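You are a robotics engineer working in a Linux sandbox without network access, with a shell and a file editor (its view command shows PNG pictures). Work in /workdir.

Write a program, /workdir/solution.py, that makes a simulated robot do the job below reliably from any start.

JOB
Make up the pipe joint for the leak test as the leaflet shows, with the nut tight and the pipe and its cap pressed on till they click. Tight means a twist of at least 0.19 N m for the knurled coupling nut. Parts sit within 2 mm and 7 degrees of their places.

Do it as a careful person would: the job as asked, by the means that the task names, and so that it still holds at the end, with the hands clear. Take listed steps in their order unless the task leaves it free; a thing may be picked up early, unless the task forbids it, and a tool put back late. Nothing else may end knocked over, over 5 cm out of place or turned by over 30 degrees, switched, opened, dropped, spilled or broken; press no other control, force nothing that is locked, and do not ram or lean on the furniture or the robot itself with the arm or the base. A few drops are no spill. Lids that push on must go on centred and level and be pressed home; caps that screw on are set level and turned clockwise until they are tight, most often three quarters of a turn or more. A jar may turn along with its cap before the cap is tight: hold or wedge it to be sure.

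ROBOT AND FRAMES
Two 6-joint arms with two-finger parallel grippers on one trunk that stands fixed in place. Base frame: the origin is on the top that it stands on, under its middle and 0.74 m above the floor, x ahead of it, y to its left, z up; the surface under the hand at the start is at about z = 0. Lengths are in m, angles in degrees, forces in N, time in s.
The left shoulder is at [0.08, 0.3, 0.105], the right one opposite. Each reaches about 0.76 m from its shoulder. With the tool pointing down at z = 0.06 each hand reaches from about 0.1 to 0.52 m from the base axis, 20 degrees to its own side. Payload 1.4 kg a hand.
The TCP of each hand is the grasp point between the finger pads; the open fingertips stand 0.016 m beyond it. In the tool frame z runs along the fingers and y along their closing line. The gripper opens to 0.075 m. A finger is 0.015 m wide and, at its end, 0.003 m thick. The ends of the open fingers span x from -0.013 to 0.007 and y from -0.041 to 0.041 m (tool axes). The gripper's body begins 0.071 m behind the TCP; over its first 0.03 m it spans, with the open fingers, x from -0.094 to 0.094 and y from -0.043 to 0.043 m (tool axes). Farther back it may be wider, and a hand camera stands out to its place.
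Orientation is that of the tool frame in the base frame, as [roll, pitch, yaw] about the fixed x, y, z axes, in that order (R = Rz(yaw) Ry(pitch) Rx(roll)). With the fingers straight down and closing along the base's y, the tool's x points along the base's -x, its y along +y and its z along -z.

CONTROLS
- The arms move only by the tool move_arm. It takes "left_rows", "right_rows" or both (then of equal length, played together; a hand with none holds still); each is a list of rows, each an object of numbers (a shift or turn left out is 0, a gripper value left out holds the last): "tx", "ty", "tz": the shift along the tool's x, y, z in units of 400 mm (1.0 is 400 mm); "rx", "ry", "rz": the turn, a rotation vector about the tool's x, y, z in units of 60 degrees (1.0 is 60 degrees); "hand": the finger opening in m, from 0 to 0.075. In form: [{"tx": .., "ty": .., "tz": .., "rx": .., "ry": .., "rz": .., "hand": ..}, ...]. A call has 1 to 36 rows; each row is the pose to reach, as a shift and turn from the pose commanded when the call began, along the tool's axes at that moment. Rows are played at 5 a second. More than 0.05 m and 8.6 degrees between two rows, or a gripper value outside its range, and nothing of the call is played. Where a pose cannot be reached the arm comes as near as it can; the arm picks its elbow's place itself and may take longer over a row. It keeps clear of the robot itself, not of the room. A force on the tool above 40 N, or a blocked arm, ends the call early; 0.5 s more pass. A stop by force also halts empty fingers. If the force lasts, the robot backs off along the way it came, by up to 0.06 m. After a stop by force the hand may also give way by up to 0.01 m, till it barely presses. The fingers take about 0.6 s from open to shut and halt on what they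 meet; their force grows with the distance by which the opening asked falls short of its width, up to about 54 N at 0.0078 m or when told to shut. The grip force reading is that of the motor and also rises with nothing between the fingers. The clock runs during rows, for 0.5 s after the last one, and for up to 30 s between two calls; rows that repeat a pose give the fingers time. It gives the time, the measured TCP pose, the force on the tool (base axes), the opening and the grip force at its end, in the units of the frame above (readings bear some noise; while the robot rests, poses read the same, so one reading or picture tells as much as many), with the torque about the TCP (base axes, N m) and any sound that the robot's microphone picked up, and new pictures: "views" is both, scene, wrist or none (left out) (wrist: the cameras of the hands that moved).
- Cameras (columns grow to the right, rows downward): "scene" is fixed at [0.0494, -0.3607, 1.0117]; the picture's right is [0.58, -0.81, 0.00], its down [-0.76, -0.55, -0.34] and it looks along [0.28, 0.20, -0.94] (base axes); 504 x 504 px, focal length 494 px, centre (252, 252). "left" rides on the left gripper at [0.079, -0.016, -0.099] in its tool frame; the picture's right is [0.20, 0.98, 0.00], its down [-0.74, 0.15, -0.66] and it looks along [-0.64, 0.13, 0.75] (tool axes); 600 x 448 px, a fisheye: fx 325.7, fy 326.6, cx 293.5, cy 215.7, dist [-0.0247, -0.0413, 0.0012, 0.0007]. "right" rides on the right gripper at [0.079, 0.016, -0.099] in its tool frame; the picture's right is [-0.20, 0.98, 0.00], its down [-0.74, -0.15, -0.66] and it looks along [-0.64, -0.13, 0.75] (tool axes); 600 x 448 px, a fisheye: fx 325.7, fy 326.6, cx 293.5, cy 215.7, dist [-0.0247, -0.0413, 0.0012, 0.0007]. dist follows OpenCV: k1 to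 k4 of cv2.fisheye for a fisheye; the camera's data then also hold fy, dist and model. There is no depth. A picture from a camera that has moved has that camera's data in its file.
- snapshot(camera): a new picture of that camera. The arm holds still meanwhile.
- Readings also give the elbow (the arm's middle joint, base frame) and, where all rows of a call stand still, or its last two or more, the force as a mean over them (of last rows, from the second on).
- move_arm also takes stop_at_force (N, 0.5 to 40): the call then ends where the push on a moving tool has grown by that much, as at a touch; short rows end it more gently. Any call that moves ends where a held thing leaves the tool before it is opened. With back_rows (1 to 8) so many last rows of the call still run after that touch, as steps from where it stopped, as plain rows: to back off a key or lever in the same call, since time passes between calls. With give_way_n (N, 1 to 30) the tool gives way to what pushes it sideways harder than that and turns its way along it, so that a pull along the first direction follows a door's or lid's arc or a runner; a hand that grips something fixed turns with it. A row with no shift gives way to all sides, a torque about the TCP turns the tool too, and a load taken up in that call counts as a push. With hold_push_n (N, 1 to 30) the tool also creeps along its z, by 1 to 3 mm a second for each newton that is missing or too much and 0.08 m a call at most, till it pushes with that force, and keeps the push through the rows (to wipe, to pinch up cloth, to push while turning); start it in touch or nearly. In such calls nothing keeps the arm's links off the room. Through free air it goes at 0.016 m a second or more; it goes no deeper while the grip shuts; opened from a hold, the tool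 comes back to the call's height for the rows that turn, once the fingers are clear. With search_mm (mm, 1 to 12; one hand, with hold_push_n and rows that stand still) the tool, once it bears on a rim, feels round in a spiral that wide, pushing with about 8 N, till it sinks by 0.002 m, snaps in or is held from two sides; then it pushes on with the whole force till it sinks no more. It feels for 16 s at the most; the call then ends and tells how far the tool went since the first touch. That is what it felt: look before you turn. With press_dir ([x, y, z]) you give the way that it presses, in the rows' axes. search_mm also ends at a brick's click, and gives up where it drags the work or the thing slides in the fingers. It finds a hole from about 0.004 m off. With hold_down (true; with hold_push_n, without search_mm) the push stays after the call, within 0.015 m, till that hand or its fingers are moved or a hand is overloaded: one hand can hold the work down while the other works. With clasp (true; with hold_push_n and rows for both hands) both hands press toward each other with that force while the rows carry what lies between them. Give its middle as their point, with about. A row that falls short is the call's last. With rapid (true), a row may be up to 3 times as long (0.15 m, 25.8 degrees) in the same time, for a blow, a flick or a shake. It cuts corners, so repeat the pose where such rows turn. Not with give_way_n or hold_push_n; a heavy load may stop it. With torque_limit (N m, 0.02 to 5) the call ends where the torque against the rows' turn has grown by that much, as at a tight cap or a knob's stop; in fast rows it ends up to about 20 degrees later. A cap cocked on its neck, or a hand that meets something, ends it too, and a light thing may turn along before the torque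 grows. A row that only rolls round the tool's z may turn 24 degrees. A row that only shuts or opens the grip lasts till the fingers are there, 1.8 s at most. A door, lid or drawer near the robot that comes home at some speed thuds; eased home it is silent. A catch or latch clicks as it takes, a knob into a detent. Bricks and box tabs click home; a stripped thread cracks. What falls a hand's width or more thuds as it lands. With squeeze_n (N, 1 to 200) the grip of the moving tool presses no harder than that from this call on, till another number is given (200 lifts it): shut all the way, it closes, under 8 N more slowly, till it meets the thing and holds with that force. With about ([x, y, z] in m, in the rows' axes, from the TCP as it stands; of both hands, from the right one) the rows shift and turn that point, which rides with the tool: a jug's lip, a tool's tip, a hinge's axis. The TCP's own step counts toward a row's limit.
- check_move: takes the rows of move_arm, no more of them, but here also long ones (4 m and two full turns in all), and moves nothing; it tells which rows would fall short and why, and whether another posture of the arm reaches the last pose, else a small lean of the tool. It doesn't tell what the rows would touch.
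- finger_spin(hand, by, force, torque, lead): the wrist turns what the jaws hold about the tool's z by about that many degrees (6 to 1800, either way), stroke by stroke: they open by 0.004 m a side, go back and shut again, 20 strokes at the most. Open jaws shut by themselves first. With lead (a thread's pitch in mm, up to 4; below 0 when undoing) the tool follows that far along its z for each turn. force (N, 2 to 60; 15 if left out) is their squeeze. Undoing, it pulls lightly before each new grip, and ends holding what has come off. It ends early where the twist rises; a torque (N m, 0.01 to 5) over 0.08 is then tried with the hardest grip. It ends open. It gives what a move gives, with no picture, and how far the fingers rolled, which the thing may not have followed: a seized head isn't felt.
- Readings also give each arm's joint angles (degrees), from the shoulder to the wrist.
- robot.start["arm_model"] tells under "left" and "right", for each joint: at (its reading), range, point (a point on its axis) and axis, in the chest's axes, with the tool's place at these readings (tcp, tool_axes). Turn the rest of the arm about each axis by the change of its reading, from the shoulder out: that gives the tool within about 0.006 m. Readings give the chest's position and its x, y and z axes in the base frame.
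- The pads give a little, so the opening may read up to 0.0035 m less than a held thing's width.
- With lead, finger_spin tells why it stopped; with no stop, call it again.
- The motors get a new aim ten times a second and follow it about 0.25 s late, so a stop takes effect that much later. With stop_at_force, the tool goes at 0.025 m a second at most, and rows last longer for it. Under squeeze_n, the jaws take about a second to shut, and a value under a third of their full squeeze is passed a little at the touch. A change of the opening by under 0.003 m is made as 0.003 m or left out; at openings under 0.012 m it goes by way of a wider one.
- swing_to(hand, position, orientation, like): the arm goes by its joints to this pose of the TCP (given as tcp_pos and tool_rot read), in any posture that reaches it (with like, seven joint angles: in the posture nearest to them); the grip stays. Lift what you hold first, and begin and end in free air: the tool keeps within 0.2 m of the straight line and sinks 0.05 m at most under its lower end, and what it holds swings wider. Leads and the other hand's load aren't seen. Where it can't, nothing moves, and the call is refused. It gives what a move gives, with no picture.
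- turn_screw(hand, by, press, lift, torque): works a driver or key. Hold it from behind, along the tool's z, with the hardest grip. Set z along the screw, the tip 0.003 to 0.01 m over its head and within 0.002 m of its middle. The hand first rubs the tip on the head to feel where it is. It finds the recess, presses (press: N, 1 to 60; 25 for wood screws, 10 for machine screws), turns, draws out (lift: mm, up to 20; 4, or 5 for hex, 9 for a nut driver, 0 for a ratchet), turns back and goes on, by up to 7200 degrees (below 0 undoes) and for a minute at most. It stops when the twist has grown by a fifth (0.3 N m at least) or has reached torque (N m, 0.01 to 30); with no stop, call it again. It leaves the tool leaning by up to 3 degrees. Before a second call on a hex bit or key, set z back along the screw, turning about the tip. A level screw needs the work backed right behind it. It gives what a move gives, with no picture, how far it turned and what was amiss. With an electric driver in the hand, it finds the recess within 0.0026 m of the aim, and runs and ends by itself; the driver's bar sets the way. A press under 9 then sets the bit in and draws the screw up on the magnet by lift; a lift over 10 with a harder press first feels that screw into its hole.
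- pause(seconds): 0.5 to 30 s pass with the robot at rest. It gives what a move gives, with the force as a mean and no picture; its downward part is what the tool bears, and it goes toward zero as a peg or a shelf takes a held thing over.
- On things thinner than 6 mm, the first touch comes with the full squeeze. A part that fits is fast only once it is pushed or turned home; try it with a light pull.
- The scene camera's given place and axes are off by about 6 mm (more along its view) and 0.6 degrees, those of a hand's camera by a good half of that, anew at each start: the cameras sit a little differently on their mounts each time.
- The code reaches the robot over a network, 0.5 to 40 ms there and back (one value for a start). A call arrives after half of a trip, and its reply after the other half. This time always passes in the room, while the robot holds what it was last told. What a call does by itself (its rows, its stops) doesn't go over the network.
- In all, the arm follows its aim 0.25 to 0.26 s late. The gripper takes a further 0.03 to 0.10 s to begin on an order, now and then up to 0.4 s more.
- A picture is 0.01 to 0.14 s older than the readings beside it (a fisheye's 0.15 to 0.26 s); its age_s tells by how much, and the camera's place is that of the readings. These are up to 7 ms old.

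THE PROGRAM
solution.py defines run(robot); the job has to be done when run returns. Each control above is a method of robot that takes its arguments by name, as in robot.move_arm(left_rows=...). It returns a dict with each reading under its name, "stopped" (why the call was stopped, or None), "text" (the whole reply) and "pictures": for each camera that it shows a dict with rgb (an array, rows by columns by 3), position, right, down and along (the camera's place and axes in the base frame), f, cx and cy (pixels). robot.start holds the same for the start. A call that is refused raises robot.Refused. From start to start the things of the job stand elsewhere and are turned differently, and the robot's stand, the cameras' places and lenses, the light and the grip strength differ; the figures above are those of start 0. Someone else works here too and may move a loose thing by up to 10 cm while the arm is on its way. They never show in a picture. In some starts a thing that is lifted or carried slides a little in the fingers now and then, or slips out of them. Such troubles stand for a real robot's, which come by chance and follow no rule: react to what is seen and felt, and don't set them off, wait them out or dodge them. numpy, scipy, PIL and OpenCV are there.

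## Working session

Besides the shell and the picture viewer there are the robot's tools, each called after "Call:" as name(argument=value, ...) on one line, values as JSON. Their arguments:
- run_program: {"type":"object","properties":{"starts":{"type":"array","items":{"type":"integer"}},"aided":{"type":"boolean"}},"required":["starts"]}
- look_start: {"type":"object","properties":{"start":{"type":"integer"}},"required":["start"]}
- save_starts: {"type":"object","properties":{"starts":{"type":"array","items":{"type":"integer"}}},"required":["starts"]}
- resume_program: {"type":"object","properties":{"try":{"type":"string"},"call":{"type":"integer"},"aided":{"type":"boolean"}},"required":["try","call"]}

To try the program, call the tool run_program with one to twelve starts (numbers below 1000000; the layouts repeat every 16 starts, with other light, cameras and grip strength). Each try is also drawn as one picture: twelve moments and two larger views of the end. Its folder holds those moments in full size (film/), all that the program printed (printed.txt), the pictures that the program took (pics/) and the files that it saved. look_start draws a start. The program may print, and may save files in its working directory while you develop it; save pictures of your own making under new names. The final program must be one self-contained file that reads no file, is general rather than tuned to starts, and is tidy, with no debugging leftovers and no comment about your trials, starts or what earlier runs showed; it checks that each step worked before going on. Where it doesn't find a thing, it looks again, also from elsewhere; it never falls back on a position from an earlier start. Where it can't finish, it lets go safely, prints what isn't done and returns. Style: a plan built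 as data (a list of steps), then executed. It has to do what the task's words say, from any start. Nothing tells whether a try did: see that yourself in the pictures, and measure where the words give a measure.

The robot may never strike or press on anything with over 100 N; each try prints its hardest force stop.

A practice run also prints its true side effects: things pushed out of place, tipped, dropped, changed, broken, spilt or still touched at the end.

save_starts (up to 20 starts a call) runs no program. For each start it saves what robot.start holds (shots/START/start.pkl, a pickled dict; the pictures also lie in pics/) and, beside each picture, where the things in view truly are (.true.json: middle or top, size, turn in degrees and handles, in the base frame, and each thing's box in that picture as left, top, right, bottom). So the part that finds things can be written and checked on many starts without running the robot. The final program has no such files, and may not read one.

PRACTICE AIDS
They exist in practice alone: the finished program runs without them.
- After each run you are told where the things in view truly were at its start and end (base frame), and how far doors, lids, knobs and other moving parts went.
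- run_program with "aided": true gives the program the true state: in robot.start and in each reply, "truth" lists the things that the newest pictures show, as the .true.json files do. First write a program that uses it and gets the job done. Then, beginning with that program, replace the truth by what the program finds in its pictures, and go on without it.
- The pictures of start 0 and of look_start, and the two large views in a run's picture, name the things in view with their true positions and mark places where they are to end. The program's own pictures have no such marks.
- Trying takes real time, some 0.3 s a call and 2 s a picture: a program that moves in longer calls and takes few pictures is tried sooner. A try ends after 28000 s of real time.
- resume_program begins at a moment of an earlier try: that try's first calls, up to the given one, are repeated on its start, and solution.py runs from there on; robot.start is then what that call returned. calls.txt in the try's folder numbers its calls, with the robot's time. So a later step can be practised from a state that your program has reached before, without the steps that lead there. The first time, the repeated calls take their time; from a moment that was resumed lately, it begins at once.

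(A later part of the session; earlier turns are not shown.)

```bash
cd /workdir/src; cat a_head.py b_shapes.py
```

```text
"""Makes up the pipe joint with the right hand, guided by that hand's camera.

Known shapes are fitted to the edges in each picture; one least-squares fit over all pictures gives both
the things' poses and the arm's errors. PLAN, at the end, lists the steps.
"""
import re
from collections import Counter, namedtuple
from itertools import product

import cv2
import numpy as np
from scipy import ndimage
from scipy.spatial.transform import Rotation

MM = 0.001
DEG = np.pi / 180
UP = np.array([0.0, 0.0, 1.0])


# ---------------------------------------------------------------- geometry

def unit(v):
    v = np.asarray(v, float)
    return v / np.maximum(np.linalg.norm(v, axis=-1, keepdims=True), 1e-12)


def turn(vector):
    return cv2.Rodrigues(np.array(vector, float))[0]


def rotvec(R):
    sine = np.array([R[2, 1] - R[1, 2], R[0, 2] - R[2, 0], R[1, 0] - R[0, 1]]) / 2
    size, cosine = np.linalg.norm(sine), (np.trace(R) - 1) / 2
    if cosine < -0.99:
        return Rotation.from_matrix(R).as_rotvec()
    return sine * np.arctan2(size, cosine) / max(size, 1e-12)


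def from_axes(axes):
    return Rotation.from_matrix(np.array(axes, float).T).as_matrix()


def angle_between(a, b):
    return float(np.degrees(np.arccos(np.clip(unit(a) @ unit(b), -1, 1))))


def aligning(a, b):
    """The shortest turn that takes direction a to direction b."""
    return turn(unit(np.cross(a, b)) * np.radians(angle_between(a, b)))


class Pose:
    """A place p and a turn R."""

    def __init__(self, p=(0, 0, 0), R=None):
        self.p = np.array(p, float)
        self.R = np.eye(3) if R is None else np.array(R, float)

    def __matmul__(self, other):
        return Pose(self.R @ other.p + self.p, self.R @ other.R)

    def __call__(self, points):
        return np.asarray(points, float) @ self.R.T + self.p

    def inv(self):
        return Pose(-self.R.T @ self.p, self.R.T)

    def moved(self, step):
        """Shifted by step[:3] and turned about its own origin by step[3:], in the outer axes."""
        return Pose(self.p + step[:3], turn(step[3:]) @ self.R)

    def shifted(self, shift):
        return Pose(self.p + shift, self.R)

    def minus(self, other):
        return np.concatenate([self.p - other.p, rotvec(self.R @ other.R.T)])

    @property
    def axis(self):
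        return self.R[:, 2]


def hinge(point, vector):
    """A turn by a rotation vector about a point."""
    R = turn(vector)
    return Pose(point - R @ point, R)


def lever(arm):
    """Takes a small shift and turn of one point to those of a point that lies arm away on the same body."""
    x, y, z = arm
    matrix = np.eye(6)
    matrix[:3, 3:] = [[0, z, -y], [-z, 0, x], [y, -x, 0]]
    return matrix


def twice(R):
    matrix = np.zeros((6, 6))
    matrix[:3, :3] = matrix[3:, 3:] = R
    return matrix


def circle(radius, height, count):
    phi = np.linspace(0, 2 * np.pi, count, endpoint=False)
    return np.c_[radius * np.cos(phi), radius * np.sin(phi), np.full(count, height)]


def slant(pose):
    return angle_between(pose.axis, UP)


def spread(across, up, tilt, yaw=0.001):
    """Standard deviations, given in mm and degrees, for the six ways that a thing may lie off."""
    return np.r_[np.array([across, across, up]) * MM, np.array([tilt, tilt, yaw]) * DEG]


# ---------------------------------------------------------------- shapes

# Colour channels; each reads higher on its material than on what surrounds it.
LIGHT, DARK, RED, BLUE, BRASS = range(5)
CHANNELS = np.array([[0.30, 0.50, 0.20], [-0.30, -0.50, -0.20], [0.9, -0.6, -0.3],
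                     [-0.7, 0.0, 0.7], [0.5, 0.3, -0.8]], np.float32)
GAMMAS = np.array([2.1, 2.1, 1.6, 1.6, 1.6], np.float32)
CONTRAST = np.array([0.03, 0.03, 0.05, 0.05, 0.04])
PLATE_CURVES = 1000
SIGHT = 0.5


class Edges:
    """Edge points, the way along each, the way into its stronger side, its channel and its curve."""
    FIELDS = ("point", "along", "inward", "channel", "curve", "tag")

    def __init__(self, *values):
        for name, value in zip(self.FIELDS, values):
            setattr(self, name, np.asarray(value))

    def __getitem__(self, keep):
        return Edges(*(getattr(self, name)[keep] for name in self.FIELDS))

    def __len__(self):
        return len(self.point)

    @staticmethod
    def join(parts):
        return Edges(*(np.concatenate([getattr(e, name) for e in parts]) for name in Edges.FIELDS))

    def placed(self, pose):
        return Edges(pose(self.point), self.along @ pose.R.T, self.inward @ pose.R.T,
                     self.channel, self.curve, self.tag)


class Turned:
    """A solid of revolution about z, from a closed profile that runs up its outer wall.

    A corner is (radius, height, marks) in mm. Its marks say what to look for in a picture:
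    o  its circle where that is an outline,     h  the same, as the lit rim of a dark hole,
    c  its circle where it is a crease,         s  the outline of the wall up to the next corner,
    b  its circle as the foot of a brass stud,  n  circle and wall are of brass.
    """

    def __init__(self, channel, corners):
        self.channel = channel
        self.marks = [c[2] for c in corners]
        self.rz = rz = np.array([c[:2] for c in corners], float) * MM
        self.run = unit(np.roll(rz, -1, 0) - rz)
        self.normal = np.c_[self.run[:, 1], -self.run[:, 0]]
        self.radius, self.height = rz[:, 0].max(), rz[:, 1].max()

    def span(self, pose):
        """The heights of its lowest and its highest point at that pose."""
        along, across = pose.p[2] + self.rz[:, 1] * pose.axis[2], self.rz[:, 0] * np.hypot(*pose.axis[:2])
        return (along - across).min(), (along + across).max()

    def stances(self, slants):
        """Poses in which it rests on the ground, with its middle over the origin and its axis at these slants."""
        turns = [turn(yaw * DEG * UP) @ turn([0, angle * DEG, 0])
                 for angle in slants for yaw in range(0, 360 if angle % 180 else 1, 15)]
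        poses = [Pose(-R[:, 2] * self.height / 2, R) for R in turns]
        return [pose.shifted(-self.span(pose)[0] * UP) for pose in poses]

    def edges(self, eye, spacing):
        parts = []
        for i, marks in enumerate(self.marks):
            channel = BRASS if "n" in marks else self.channel
            if set(marks) & set("ohcb"):
                parts.append(self._circle(i, marks, channel, eye, spacing))
            if "s" in marks:
                parts += self._wall(i, channel, eye, spacing)
        found = Edges.join(parts)
        return found[~self.hides(found.point + 0.15 * MM * found.tag[:, 3:], eye)]

    def _circle(self, i, marks, channel, eye, spacing):
        r, z = self.rz[i]
        phi = np.linspace(0, 2 * np.pi, max(12, int(2 * np.pi * r / spacing)), endpoint=False)
        out = np.c_[np.cos(phi), np.sin(phi), 0 * phi]

        def spun(v):
            return v[0] * out + v[1] * UP

        point = spun((r, z))
        view = unit(eye - point)
        before, after = ((spun(self.normal[k]) * view).sum(1) for k in (i - 1, i))
        crease = (before > 0) & (after > 0)
        outline = before * after < 0
        after_is_lit = self.normal[i, 1] > self.normal[i - 1, 1]
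        if "b" in marks:
            keep, use_after, channels = crease, crease, np.full(len(phi), BRASS)
        else:
            keep = (outline & bool(set(marks) & set("oh"))) | (crease & ("c" in marks))
            use_after = np.where(crease, after_is_lit, after > 0)
            channels = np.where(crease | ("h" in marks), LIGHT, channel)
        inward = np.where(use_after[:, None], spun(self.run[i]), -spun(self.run[i - 1]))
        lift = spun(unit(self.normal[i] + self.normal[i - 1]))
        tag = np.c_[np.full(len(phi), i), 0 * phi, phi, lift]
        return Edges(point, np.cross(UP, out), inward, channels, 4 * i + crease, tag)[keep]

    def _wall(self, i, channel, eye, spacing):
        a, b = self.rz[i], self.rz[(i + 1) % len(self.rz)]
        nr, nz = self.normal[i]
        reach = nr * np.hypot(eye[0], eye[1])
        lean = nr * a[0] + nz * (a[1] - eye[2])
        if abs(lean) >= abs(reach):
            return []
        count = max(1, int(np.linalg.norm(b - a) / spacing))
        share = (np.arange(count) + 0.5) / count
        rz = a + share[:, None] * (b - a)
        parts = []
        for side in (0, 1):
            phi = np.arctan2(eye[1], eye[0]) + (2 * side - 1) * np.arccos(lean / reach)
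            out = np.array([np.cos(phi), np.sin(phi), 0])
            one = np.ones((count, 1))
            normal = one * (nr * out + nz * UP)
            parts.append(Edges(rz[:, :1] * out + rz[:, 1:] * UP, one * (self.run[i, 0] * out + self.run[i, 1] * UP),
                               -normal, np.full(count, channel), np.full(count, 4 * i + 2 + side),
                               np.c_[one * i, share, one * phi, normal]))
        return parts

    def hides(self, points, eye):
        """Which of the points have this solid between them and the eye."""
        d = eye - points
        hit = np.zeros(len(points), bool)
        dd, pd, pp = (d[:, :2] ** 2).sum(1), (points[:, :2] * d[:, :2]).sum(1), (points[:, :2] ** 2).sum(1)
        with np.errstate(divide="ignore", invalid="ignore"):
            for (r0, z0), (r1, z1) in zip(self.rz, np.roll(self.rz, -1, 0)):
                if abs(z1 - z0) < 1e-5:
                    s = (z0 - points[:, 2]) / d[:, 2]
                    r2 = pp + s * (2 * pd + s * dd)
                    hit |= (s > 0) & (s < 1) & (r2 >= min(r0, r1) ** 2) & (r2 <= max(r0, r1) ** 2)
                elif max(r0, r1) > 0:
                    k = (r1 - r0) / (z1 - z0)
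                    e, f = r0 + k * (points[:, 2] - z0), k * d[:, 2]
                    a, b = dd - f * f, pd - e * f
                    root = np.sqrt(b * b - a * (pp - e * e))
                    for s in ((root - b) / a, (-root - b) / a):
                        z = points[:, 2] + s * d[:, 2]
                        hit |= (s > 0) & (s < 1) & (z >= min(z0, z1)) & (z <= max(z0, z1))
        return hit


class Plate:
    """A flat box that lies on the table; sizes in mm."""

    def __init__(self, length, width, height, channel):
        self.half = np.array([length, width]) * MM / 2
        self.height, self.channel = height * MM, channel
        self.radius = float(np.linalg.norm(self.half))

    def edges(self, eye, spacing):
        parts = []
        for i, out in enumerate(np.array([[1.0, 0, 0], [0, 1, 0], [-1, 0, 0], [0, -1, 0]])):
            along = np.cross(UP, out)
            depth, span = self.half[i % 2], self.half[1 - i % 2] - 3 * MM
            s = np.linspace(-span, span, max(4, int(span / spacing)))[:, None]
            one = np.ones_like(s)
            facing = (eye @ out - depth) / np.linalg.norm(eye - depth * out)
            if not -0.02 < facing < 0.12:
                near = facing > 0
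                line = (depth + (0 if near else 0.3 * MM)) * out + s * along + self.height * UP
                parts.append(Edges(line, one * along, -one * out, np.full(len(s), LIGHT if near else self.channel),
                                   np.full(len(s), PLATE_CURVES + i), np.c_[one * i, s, one * 0, one * out]))
        return Edges.join(parts)

    def hides(self, points, eye):
        return np.zeros(len(points), bool)


class Stand:
    """The fitting on its plate."""

    def __init__(self, plate, fitting):
        self.plate, self.fitting = plate, fitting
        self.radius, self.height = plate.radius, fitting.height

    def edges(self, eye, spacing):
        plate = self.plate.edges(eye, spacing)
        return Edges.join([plate[~self.fitting.hides(plate.point, eye)], self.fitting.edges(eye, spacing)])

    def hides(self, points, eye):
        return self.fitting.hides(points, eye)


class Fingertips:
    """The outlines of the two wide open fingertips as the hand's own camera sees them; mm in the tool frame."""

    def __init__(self, *outlines):
        parts = []
        for n, corners in enumerate(np.array(o) * MM for o in outlines):
            for i, (a, b) in enumerate(zip(corners[:-1], corners[1:])):
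                count = max(1, int(np.linalg.norm((b - a)[1:]) / MM))
                points = a + (np.arange(count)[:, None] + 0.5) / count * (b - a)
                along = np.tile(unit(b - a), (count, 1))
                parts.append(Edges(points, along, np.cross(points - MOUNT.p, along), np.full(count, DARK),
                                   np.full(count, 10 * n + i), np.zeros((count, 6))))
        self.all = Edges.join(parts)
        self.radius = self.height = 0.04

    def edges(self, eye, spacing):
        return self.all

    def hides(self, points, eye):
        return np.zeros(len(points), bool)


def torus(middle, half_width, half_height, lift):
    a = np.linspace(0, 2 * np.pi, 16, endpoint=False) + np.pi / 16
    return [(middle + half_width * np.cos(t), lift + half_height * np.sin(t), "os") for t in a]


MOUNT = Pose(np.array([79.5, 16.3, -98.2]) * MM, turn([-0.5148, -0.6325, 1.6896]))
FINGER_HULLS = [np.array(h) * MM for h in (
    [(7, 0, 17), (7, 3, 17), (-3, 0, 19), (-13, 0, 14), (-33, 0, -12), (7, 9, -12), (7, 0, -12)],
    [(7, 0, -11), (7, 9, -11), (-33, 0, -11), (-48, 0, -35), (-48, 0, -70), (8, 0, -70), (8, 29, -65), (6, 29, -46)])]
LEFT_TIP = [(5.6, -43.67, 0.8), (5.6, -40.56, 18.5), (4.6, -37.92, 18.45), (-1.35, -37.5, 18.0),
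            (-5.26, -37.5, 17.2), (-9.83, -37.5, 12.8)]
RIGHT_TIP = [(-11.4, 38.8, 23.9), (-1.4, 38.42, 22.5), (4.6, 38.07, 19.85), (5.6, 40.36, 18.8), (5.6, 43.88, -1.3)]
FITTING = Turned(DARK, [(0, 21, ""), (26, 21, ""), (26, 33, ""), (19.3, 33, "s"), (20.1, 68, ""), (21.6, 68, "s"),
                        (21.1, 85, "oc"), (17.8, 84.4, "hc"), (17.5, 66, ""), (13, 66, ""), (13, 40, ""), (0, 40, "")])
SHAPES = {
    "fingertips": Fingertips(LEFT_TIP, RIGHT_TIP),
    "stand": Stand(Plate(127.6, 127.6, 21.7, LIGHT), FITTING),
    "fitting": FITTING,
    "board": Plate(168.9, 188.9, 7.6, DARK),
    "pipe": Turned(BLUE, [(10.5, 0.5, ""), (12.6, 0.5, "os"), (12.6, 119.9, "o"), (10.9, 120.3, "hc")]),
    "seal": Turned(RED, torus(14.9, 1.9, 2.4, 3.0)),
    "thrust ring": Turned(DARK, [(13.1, 0.7, "o"), (16.75, 0.7, "os"), (16.85, 11.95, "oc"), (13.1, 11.5, "oc")]),
    "grip ring": Turned(LIGHT, [(12.7, 0.3, ""), (17.2, 0.3, "os"), (17.2, 3.4, "os"), (15.35, 13, "o"),
                                (12.7, 13, "hc")]),
    "liner": Turned(BRASS, [(7.2, 0.7, ""), (9.5, 0.7, "os"), (9.85, 25, ""), (12.2, 25, "s"), (12.2, 27, "o"),
                            (7.2, 27.1, "hc")]),
    "nut": Turned(BLUE, [(21.5, 0.5, ""), (27, 0.5, "os"), (27.2, 33.6, "os"), (19.7, 42, "o"), (13.5, 42, "hc"),
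                         (13.5, 38, ""), (21.5, 28, "")]),
    "cap": Turned(DARK, [(13, 0, ""), (19.3, 0, "os"), (19.45, 31.1, "oc"), (16.4, 33.9, "o"), (4.8, 34.2, "bns"),
                         (4.1, 45.4, "on"), (0, 45.4, ""), (0, 28, ""), (13, 28, "")]),
}
```

```bash
cd /workdir/src; cat g_job.py
```

```text
# ---------------------------------------------------------------- finding the parts and picking them up

class Part:
    """How a part is held: its width, and the height on it that comes to lie depth beyond the TCP; all in mm."""

    def __init__(self, board, width, height, depth):
        self.board = board
        self.width, self.height, self.depth = width * MM, height * MM, depth * MM


PARTS = {
    "pipe": Part("coupling board", 25, 100, 4),
    "nut": Part("coupling board", 54, 24, 9),
    "cap": Part("coupling board", 38.8, 22, 5),
    "seal": Part("ring board", 34, 3, 4.5),
    "grip ring": Part("ring board", 34.4, 2, 5),
    "liner": Part("ring board", 24.4, 26, 11),
    "thrust ring": Part("ring board", 33.7, 6, 15),
}
# Where the hand goes to look: heading, distance from the arm's base, height and tilt.
LOOKOUTS = {
    "stand": [(17, 0.22, 0.2, 12), (-5, 0.22, 0.2, 12), (40, 0.24, 0.2, 12), (15, 0.3, 0.2, 20)],
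    "ring board": [(51, 0.31, 0.2, 15), (58, 0.35, 0.18, 18), (43, 0.36, 0.19, 18), (68, 0.3, 0.2, 15),
                   (33, 0.3, 0.2, 15), (50, 0.44, 0.18, 28), (50, 0.22, 0.2, 12)],
    "coupling board": [(-28, 0.23, 0.2, 12), (-36, 0.26, 0.2, 15), (-18, 0.27, 0.2, 15), (-50, 0.25, 0.2, 15),
                       (-5, 0.24, 0.2, 12), (-28, 0.36, 0.2, 22)],
}
SOCKET_TOP, PIPE_TOP = 0.085, 0.160
BOARD_TOP = SHAPES["board"].height
SEAL_PINCH = 0.032
# The most that the tool may lean (degrees) with its fingertips near the table.
LOW_TILT = 38
# Points on a finger and on the gripper's body, in the tool frame.
TIP = 0.018
FINGER = np.array([(x, y, z) for z, back, y in ((18, -13, 3), (8, -20, 5), (-2, -26, 7), (-12, -33, 9), (-40, -48, 25))
                   for x in np.linspace(back, 7, 4) for y in (0, y)]) * MM
BODY = np.array([(x, y, z) for z, half in ((-71, 94), (-100, 94), (-140, 40), (-190, 40))
                 for x in np.linspace(-half, half, 11) for y in (-43, -15, 15, 43)]) * MM


def gap(points, posts):
    """The least distance between points and upright posts."""
    across = np.linalg.norm(points[:, None, :2] - posts[:, :2], axis=-1) - posts[:, 2]
    return np.maximum(across, points[:, 2:] - posts[:, 3]).min(initial=1.0)


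class Picker:
    """Finds parts, picks them up and carries them."""

    def __init__(self, robot):
        self.hand = Hand(robot)
        self.scene = Scene(self.hand)
        self.done = []  # the steps done, each named after its thing
        self.held = self.pinch = None
        self.left_at = {}  # where the hand was when a part left it

    # ---- getting about

    def underside(self, tool):
        """How high the held part's lowest point is with the tool at that pose."""
        return SHAPES[self.held].span(tool @ self.scene[self.held].pose)[0]

    def raised(self, poses):
        """The poses, each lifted till the hand and what it holds are clear of all that stands near it."""
        posts = self.scene.posts()
        lowest = 0.02 if "stand" in self.scene else PIPE_TOP if "pipe" in self.done else SOCKET_TOP
        for pose in poses:
            hang = max(TIP, pose.p[2] - self.underside(pose)) if self.held else TIP
            near = np.maximum(np.linalg.norm(pose.p[:2] - posts[:, :2], axis=1) - posts[:, 2] - 0.1, 0)
            floor = (posts[:, 3] - 1.2 * near).max(initial=lowest) + hang + 0.014
            yield pose.shifted(max(0, floor - pose.p[2]) * UP)

    def travel(self, goal):
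        """Goes to a pose, over whatever stands in the way."""
        start = self.hand.tool
        self.hand.move(*self.raised([start] + between(start, goal, 0.03)), goal)

    def lookout(self, heading, distance, height, tilt):
        base = self.hand.chain.points[0] * [1, 1, 0]
        return Pose(base + turn(heading * DEG * UP) @ [distance, 0, height], facing(heading, tilt))

    def beside(self, place, back, height, tilt, swing=0):
        heading = self.hand.heading_of(place) + swing
        return Pose(place * [1, 1, 0] + turn(heading * DEG * UP) @ [-back, 0, height], facing(heading, tilt))

    def look_from(self, goal):
        self.travel(*self.raised([goal]))
        self.scene.look()

    # ---- finding

    def search(self, name, views):
        """Seeks a part from one view after another, and takes a closer look at what it finds."""
        scene = self.scene
        for view in views:
            self.look_from(view)
            if scene.find(name, fallen=True):
                self.look_from(self.beside(self.grip_point(name), 0.03, 0.17, 15))
                if scene.sees(name) or scene.find(name, fallen=True):
                    return True
        return False

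    def survey(self, name):
        """Finds a part's board afresh, with all that is still on it; says whether the part is among that."""
        scene, board = self.scene, PARTS[name].board
        names = [board] + [n for n, part in PARTS.items() if part.board == board and n not in self.done]
        for n in names:
            scene.drop(n)
        for count, lookout in enumerate(LOOKOUTS[board]):
            self.look_from(self.lookout(*lookout))
            for n in names:
                if n not in scene or (scene[n].support > 5 and scene[n].match < 0.4):
                    scene.find(n)
            if name in scene and count >= (1 if all(n in scene for n in names) else 2):
                break
        return name in scene

    def locate(self, name):
        """Looks for a part where it left the hand, then on its board, then everywhere else."""
        near = [self.beside(self.left_at[name], back, 0.2, 12, swing)
                for back, swing in ((0.05, 0), (0.05, 35), (0.05, -35), (-0.03, 0))] if name in self.left_at else []
        everywhere = [self.lookout(*lookout) for lookouts in LOOKOUTS.values() for lookout in lookouts]
        if not (self.search(name, near) or self.survey(name) or self.search(name, everywhere)):
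            raise Trouble(f"the {name} was not found")

    # ---- picking up

    def grip_point(self, name):
        """Where a part is to be held; one that is upside down, by its middle."""
        thing = self.scene[name]
        return thing.pose((thing.shape.height / 2 if slant(thing.pose) > 120 else PARTS[name].height) * UP)

    def gripping(self, name, point, swing, tilt):
        """The tool's pose for holding a part at that point."""
        R = facing(self.hand.heading_of(point) + swing, tilt)
        return Pose(point - PARTS[name].depth * R[:, 2], R)

    def grasp_pose(self, name, swing, tilt):
        """The tool's pose for taking a part, with the fingertips clear of what is under them."""
        point = self.grip_point(name)
        pose = self.gripping(name, point, swing, tilt)
        fingers = pose(self.fingers(name))
        floor = np.maximum(self.scene.ground(fingers), BOARD_TOP * (self.lowest(name) > BOARD_TOP / 2))
        clear = 2.4 if name != "seal" else 1.6 if point[2] > floor.max() + 0.008 else -0.4
        return pose.shifted(max(0, (floor + clear * MM - fingers[:, 2]).max()) * UP)

    def lowest(self, name):
        return SHAPES[name].span(self.scene[name].pose)[0]

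    def fingers(self, name):
        """Points on both fingers, opened for a part and shut on it."""
        return np.vstack([(FINGER + [0, opening / 2, 0]) * [1, side, 1]
                          for opening in (self.room(name), PARTS[name].width) for side in (-1, 1)])

    def room(self, name):
        return min(WIDE, PARTS[name].width + 0.014)

    def miss(self, pose):
        """By how many mm the arm falls short of a pose."""
        return self.hand.reading_at(pose, margin=4 * DEG)[2] / MM

    def grips(self, name):
        """The swings and tilts with which a part may be taken, each with what speaks against it."""
        pose = self.scene[name].pose
        if slant(pose) < LEANING:
            mouth = self.scene["stand"].pose(((SOCKET_TOP if name == "pipe" else PIPE_TOP) + 0.012) * UP)
            for tilt in range(15, 46, 5):
                above = self.miss(self.gripping(name, mouth + PARTS[name].height * UP, 0, tilt))
                yield from ((swing, tilt, above + tilt / 10) for swing in range(-75, 76, 15))
        elif slant(pose) > 180 - LEANING:
            yield from ((swing, LOW_TILT, 0) for swing in range(-75, 76, 15))
        else:
            along = np.degrees(np.arctan2(*pose.axis[1::-1])) - self.hand.heading_of(self.grip_point(name))
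            for tilt, cost in ((LOW_TILT, 0), (30, 3), (15, 12), (0, 12), (-15, 12), (-30, 14)):
                yield (along + 180) % 360 - 180, -tilt, cost
                yield along % 360 - 180, tilt, cost

    def choose_grip(self, name, tried):
        """The swing and tilt that keep the hand clear of other things and within its reach."""
        obstacles, fingers, options = self.scene.obstacles(but=name), self.fingers(name), []
        for swing, tilt, cost in self.grips(name):
            pose = self.grasp_pose(name, swing, tilt)
            tight = max(0, 0.007 - gap(pose(np.vstack([BODY, fingers])), obstacles))
            tight += max(0, self.scene.ground(pose(fingers[fingers[:, 2] > 0])).max() - self.lowest(name) - 0.003)
            repeats = sum(abs(swing - other) < 20 for other in tried)
            options.append((cost + abs(swing) / 25 + tight / MM + 3 * repeats, swing, tilt))
        best = (np.inf,)
        for cost, swing, tilt in sorted(options):
            if cost < best[0]:
                miss = self.miss(self.grasp_pose(name, swing, tilt).shifted(0.03 * UP))
                best = min(best, (cost + 3 * miss, swing, tilt))
        return best[1:]

    def straddle(self, name, swing, tilt):
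        """Brings the open fingers down around a part; says whether it is between them."""
        hand, scene = self.hand, self.scene
        top = SHAPES[name].span(scene[name].pose)[1] - self.grip_point(name)[2] + 0.02
        self.travel(self.grasp_pose(name, swing, tilt).shifted((top + 0.02) * UP))
        scene.look()
        if not scene.sees(name):
            return False
        hand.ease(self.grasp_pose(name, swing, tilt).shifted(top * UP), step=0.008, opening=self.room(name))
        scene.look()
        for within in (0.8, 0.8, 1.2, 1.8, 2.5):
            if not scene.sees(name):
                return False
            hand.ease(self.grasp_pose(name, swing, tilt), step=0.004)
            scene.look()
            miss = self.grasp_pose(name, swing, tilt).minus(hand.tool)
            if np.abs(miss[:3] * [1, 1, 0.7]).max() < within * MM:
                return scene.sees(name)
        return False

    def take_along(self, name):
        """From now on the part is thought to lie midway between the fingers."""
        local = self.hand.tool.inv() @ self.scene[name].pose
        axis = unit(local.axis * [1, 0, 1])
        self.held = name
        self.pinch = Pose(local(PARTS[name].height * UP) * [1, 0, 1], np.c_[np.cross([0, 1, 0], axis), [0, 1, 0], axis])
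        foot = Pose(self.pinch.p - axis * PARTS[name].height, aligning(local.axis, axis) @ local.R)
        self.scene.put(name, self.in_hand(foot))

    def in_hand(self, local, tool=Pose()):
        """The held part as it lay at local, give or take a slide along its axis and a pivot between the pads."""
        height = PARTS[self.held].height * UP
        local = local.shifted(-self.pinch.inv()(local(height))[0] * self.pinch.R[:, 0])
        doubt = np.r_[np.array([0.12, 0.3, 1.5]) * MM, np.array([0.5, 1.5, 0.5]) * DEG]
        return Thing(self.held, tool @ local, doubt, True, tool @ Pose(local(height), self.pinch.R))

    def look_at_held(self):
        """Looks anew at how the part lies in the fingers; says whether it is still there."""
        scene, name = self.scene, self.held
        thing = scene.put(name, self.in_hand(scene[name].pose))
        scene.look(held=True)
        if thing.match < (0.55 if name == "seal" else 0.7):
            tool, others = self.hand.belief.tool_of(scene.shot), scene.stand_ins(but=name)
            trials = [self.in_hand((hinge(thing.pose(PARTS[name].height * UP), [0, pivot * DEG, 0]) @ thing.pose)
                                   .shifted(slide * MM * self.pinch.axis), tool)
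                      for slide in range(-18, 7, 3) for pivot in range(-24, 25, 4)]
            for trial in trials:
                scene.view.refine(trial, (3, 2, 2), others)
            best = max(trials, key=lambda trial: trial.match * trial.support)
            if best.match * best.support > 1.15 * thing.match * thing.support:
                thing = scene.put(name, self.in_hand(tool.inv() @ best.pose))
                scene.refit((3, 2, 2), held=True)
        return thing.match > 0.4 if name == "seal" else self.hand.holds(PARTS[name].width)

    def pinch_seal(self):
        """Pinches the soft seal just so far that it does not clamp a peg inside it."""
        hand = self.hand
        hand.grip(0.031)
        pegged = hand.squeeze > 5
        pinch = hand.opening + 0.4 * MM if pegged else SEAL_PINCH
        for _ in range(8):
            hand.grip(0.0375, rows=2)
            hand.grip(pinch, rows=3)
            if 0.45 < hand.squeeze < 1.9 or not pegged:
                break
            pinch += 0.2 * MM * np.sign(hand.squeeze - 1)

    def lift_seal(self):
        """Draws the seal up; lowers it again if it has slid towards the fingertips."""
        hand = self.hand
        self.pinch_seal()
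        self.take_along("seal")
        low = hand.command
        hand.play(between(low, low.shifted(0.022 * UP), 0.002) + [low.shifted(0.022 * UP)])
        if not hand.stopped and self.look_at_held():
            if self.scene["seal"].pose(PARTS["seal"].height * UP)[2] < self.pinch.p[2] + 5.5 * MM:
                return True
        hand.play(between(hand.command, low, 0.004))
        return False

    def lift(self, name):
        """Shuts the fingers on a part and lifts it clear; says whether it came along."""
        hand = self.hand
        if name == "seal":
            return self.lift_seal()
        hand.grip(0)
        if not hand.holds(PARTS[name].width):
            return False
        self.take_along(name)
        hand.ease(hand.tool.shifted(0.026 * UP), step=0.003, shake=2)
        return self.look_at_held()

    def pick(self, name):
        """Takes a part so that it can go onto the joint; one that has fallen over is first stood up."""
        hand, scene, tried = self.hand, self.scene, []
        for _ in range(8):
            if name not in scene:
                self.locate(name)
            swing, tilt = self.choose_grip(name, tried)
            if self.straddle(name, swing, tilt):
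                scene.loosen([n for n in scene.things if n not in self.done + [name]], spread(2, 0.5, 0.2, 1))
                if self.lift(name):
                    if self.handy:
                        return
                    self.set_down()
                    continue
            tried.append(swing)
            self.held = None
            scene.drop(name)
            hand.grip(self.room(name))
            self.back_off()
        raise Trouble(f"the {name} could not be picked up")

    def back_off(self):
        self.hand.move(self.hand.tool.shifted(0.03 * UP), step=0.01)
        self.hand.grip(WIDE)

    # ---- setting down

    def let_go(self):
        name, self.held = self.held, None
        self.left_at[name] = self.hand.tool.p
        self.hand.grip(min(WIDE, PARTS[name].width + 0.012))
        self.scene.drop(name)

    @property
    def held_tilt(self):
        """The tool's tilt at which the held part is upright."""
        axis = self.scene[self.held].pose.axis
        return float(np.degrees(np.arctan2(-axis[0], -axis[2])))

    @property
    def handy(self):
        """Whether the held part lies so in the fingers that it can go onto the joint."""
        part = PARTS[self.held]
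        sunk = self.held != "seal" and self.scene[self.held].pose(part.height * UP)[2] < part.depth - 6 * MM
        return 4 < self.held_tilt < 50 and not sunk

    def free_spot(self):
        """A place on the table that is clear of all things, well away from the joint and easy to reach."""
        things = [thing for thing in self.scene.things.values() if not thing.held]

        def merit(spot):
            room = min(np.linalg.norm((thing.pose.p - spot)[:2]) - thing.shape.radius for thing in things)
            return min(room, 0.02) + 0.2 * min(np.linalg.norm(spot - self.scene["stand"].pose.p), 0.18)

        return max((self.lookout(heading, distance, 0, 0).p for distance in (0.28, 0.25, 0.22)
                    for heading in range(-10, 70, 5)), key=merit)

    def set_down(self):
        """Stands the held part on the table; where the hand cannot lean so far, lays it down for a better grip."""
        spot, obstacles, local = self.free_spot(), self.scene.obstacles(), self.scene[self.held].pose
        most, spare = (66, 3) if self.held == "pipe" else (LOW_TILT, 24)
        lying = abs(self.held_tilt) > most + spare
        tilt = np.clip(self.held_tilt - lying * 90 * np.sign(self.held_tilt), -most, most)
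        options = []
        for swing in range(-120, 121, 15):
            R = facing(self.hand.heading_of(spot) + swing, tilt)
            pose = Pose(spot - R @ local(SHAPES[self.held].height / 2 * UP) * [1, 1, 0], R)
            pose = pose.shifted(-min(self.underside(pose), pose(FINGER)[:, 2].min()) * UP)
            cost = angle_between(R @ local.axis, spot - self.scene["stand"].pose.p) / 5 if lying else abs(swing) / 25
            tight = max(0, 0.02 - gap(pose(BODY), obstacles)) / MM
            options.append((cost + tight + 3 * self.miss(pose.shifted(0.03 * UP)), swing, pose))
        pose = min(options)[2]
        self.travel(pose.shifted(0.025 * UP))
        if self.hand.holds(PARTS[self.held].width):
            self.scene.look()
            self.hand.ease(pose.shifted(-MM * UP), free=False)
        self.let_go()
        self.back_off()
```

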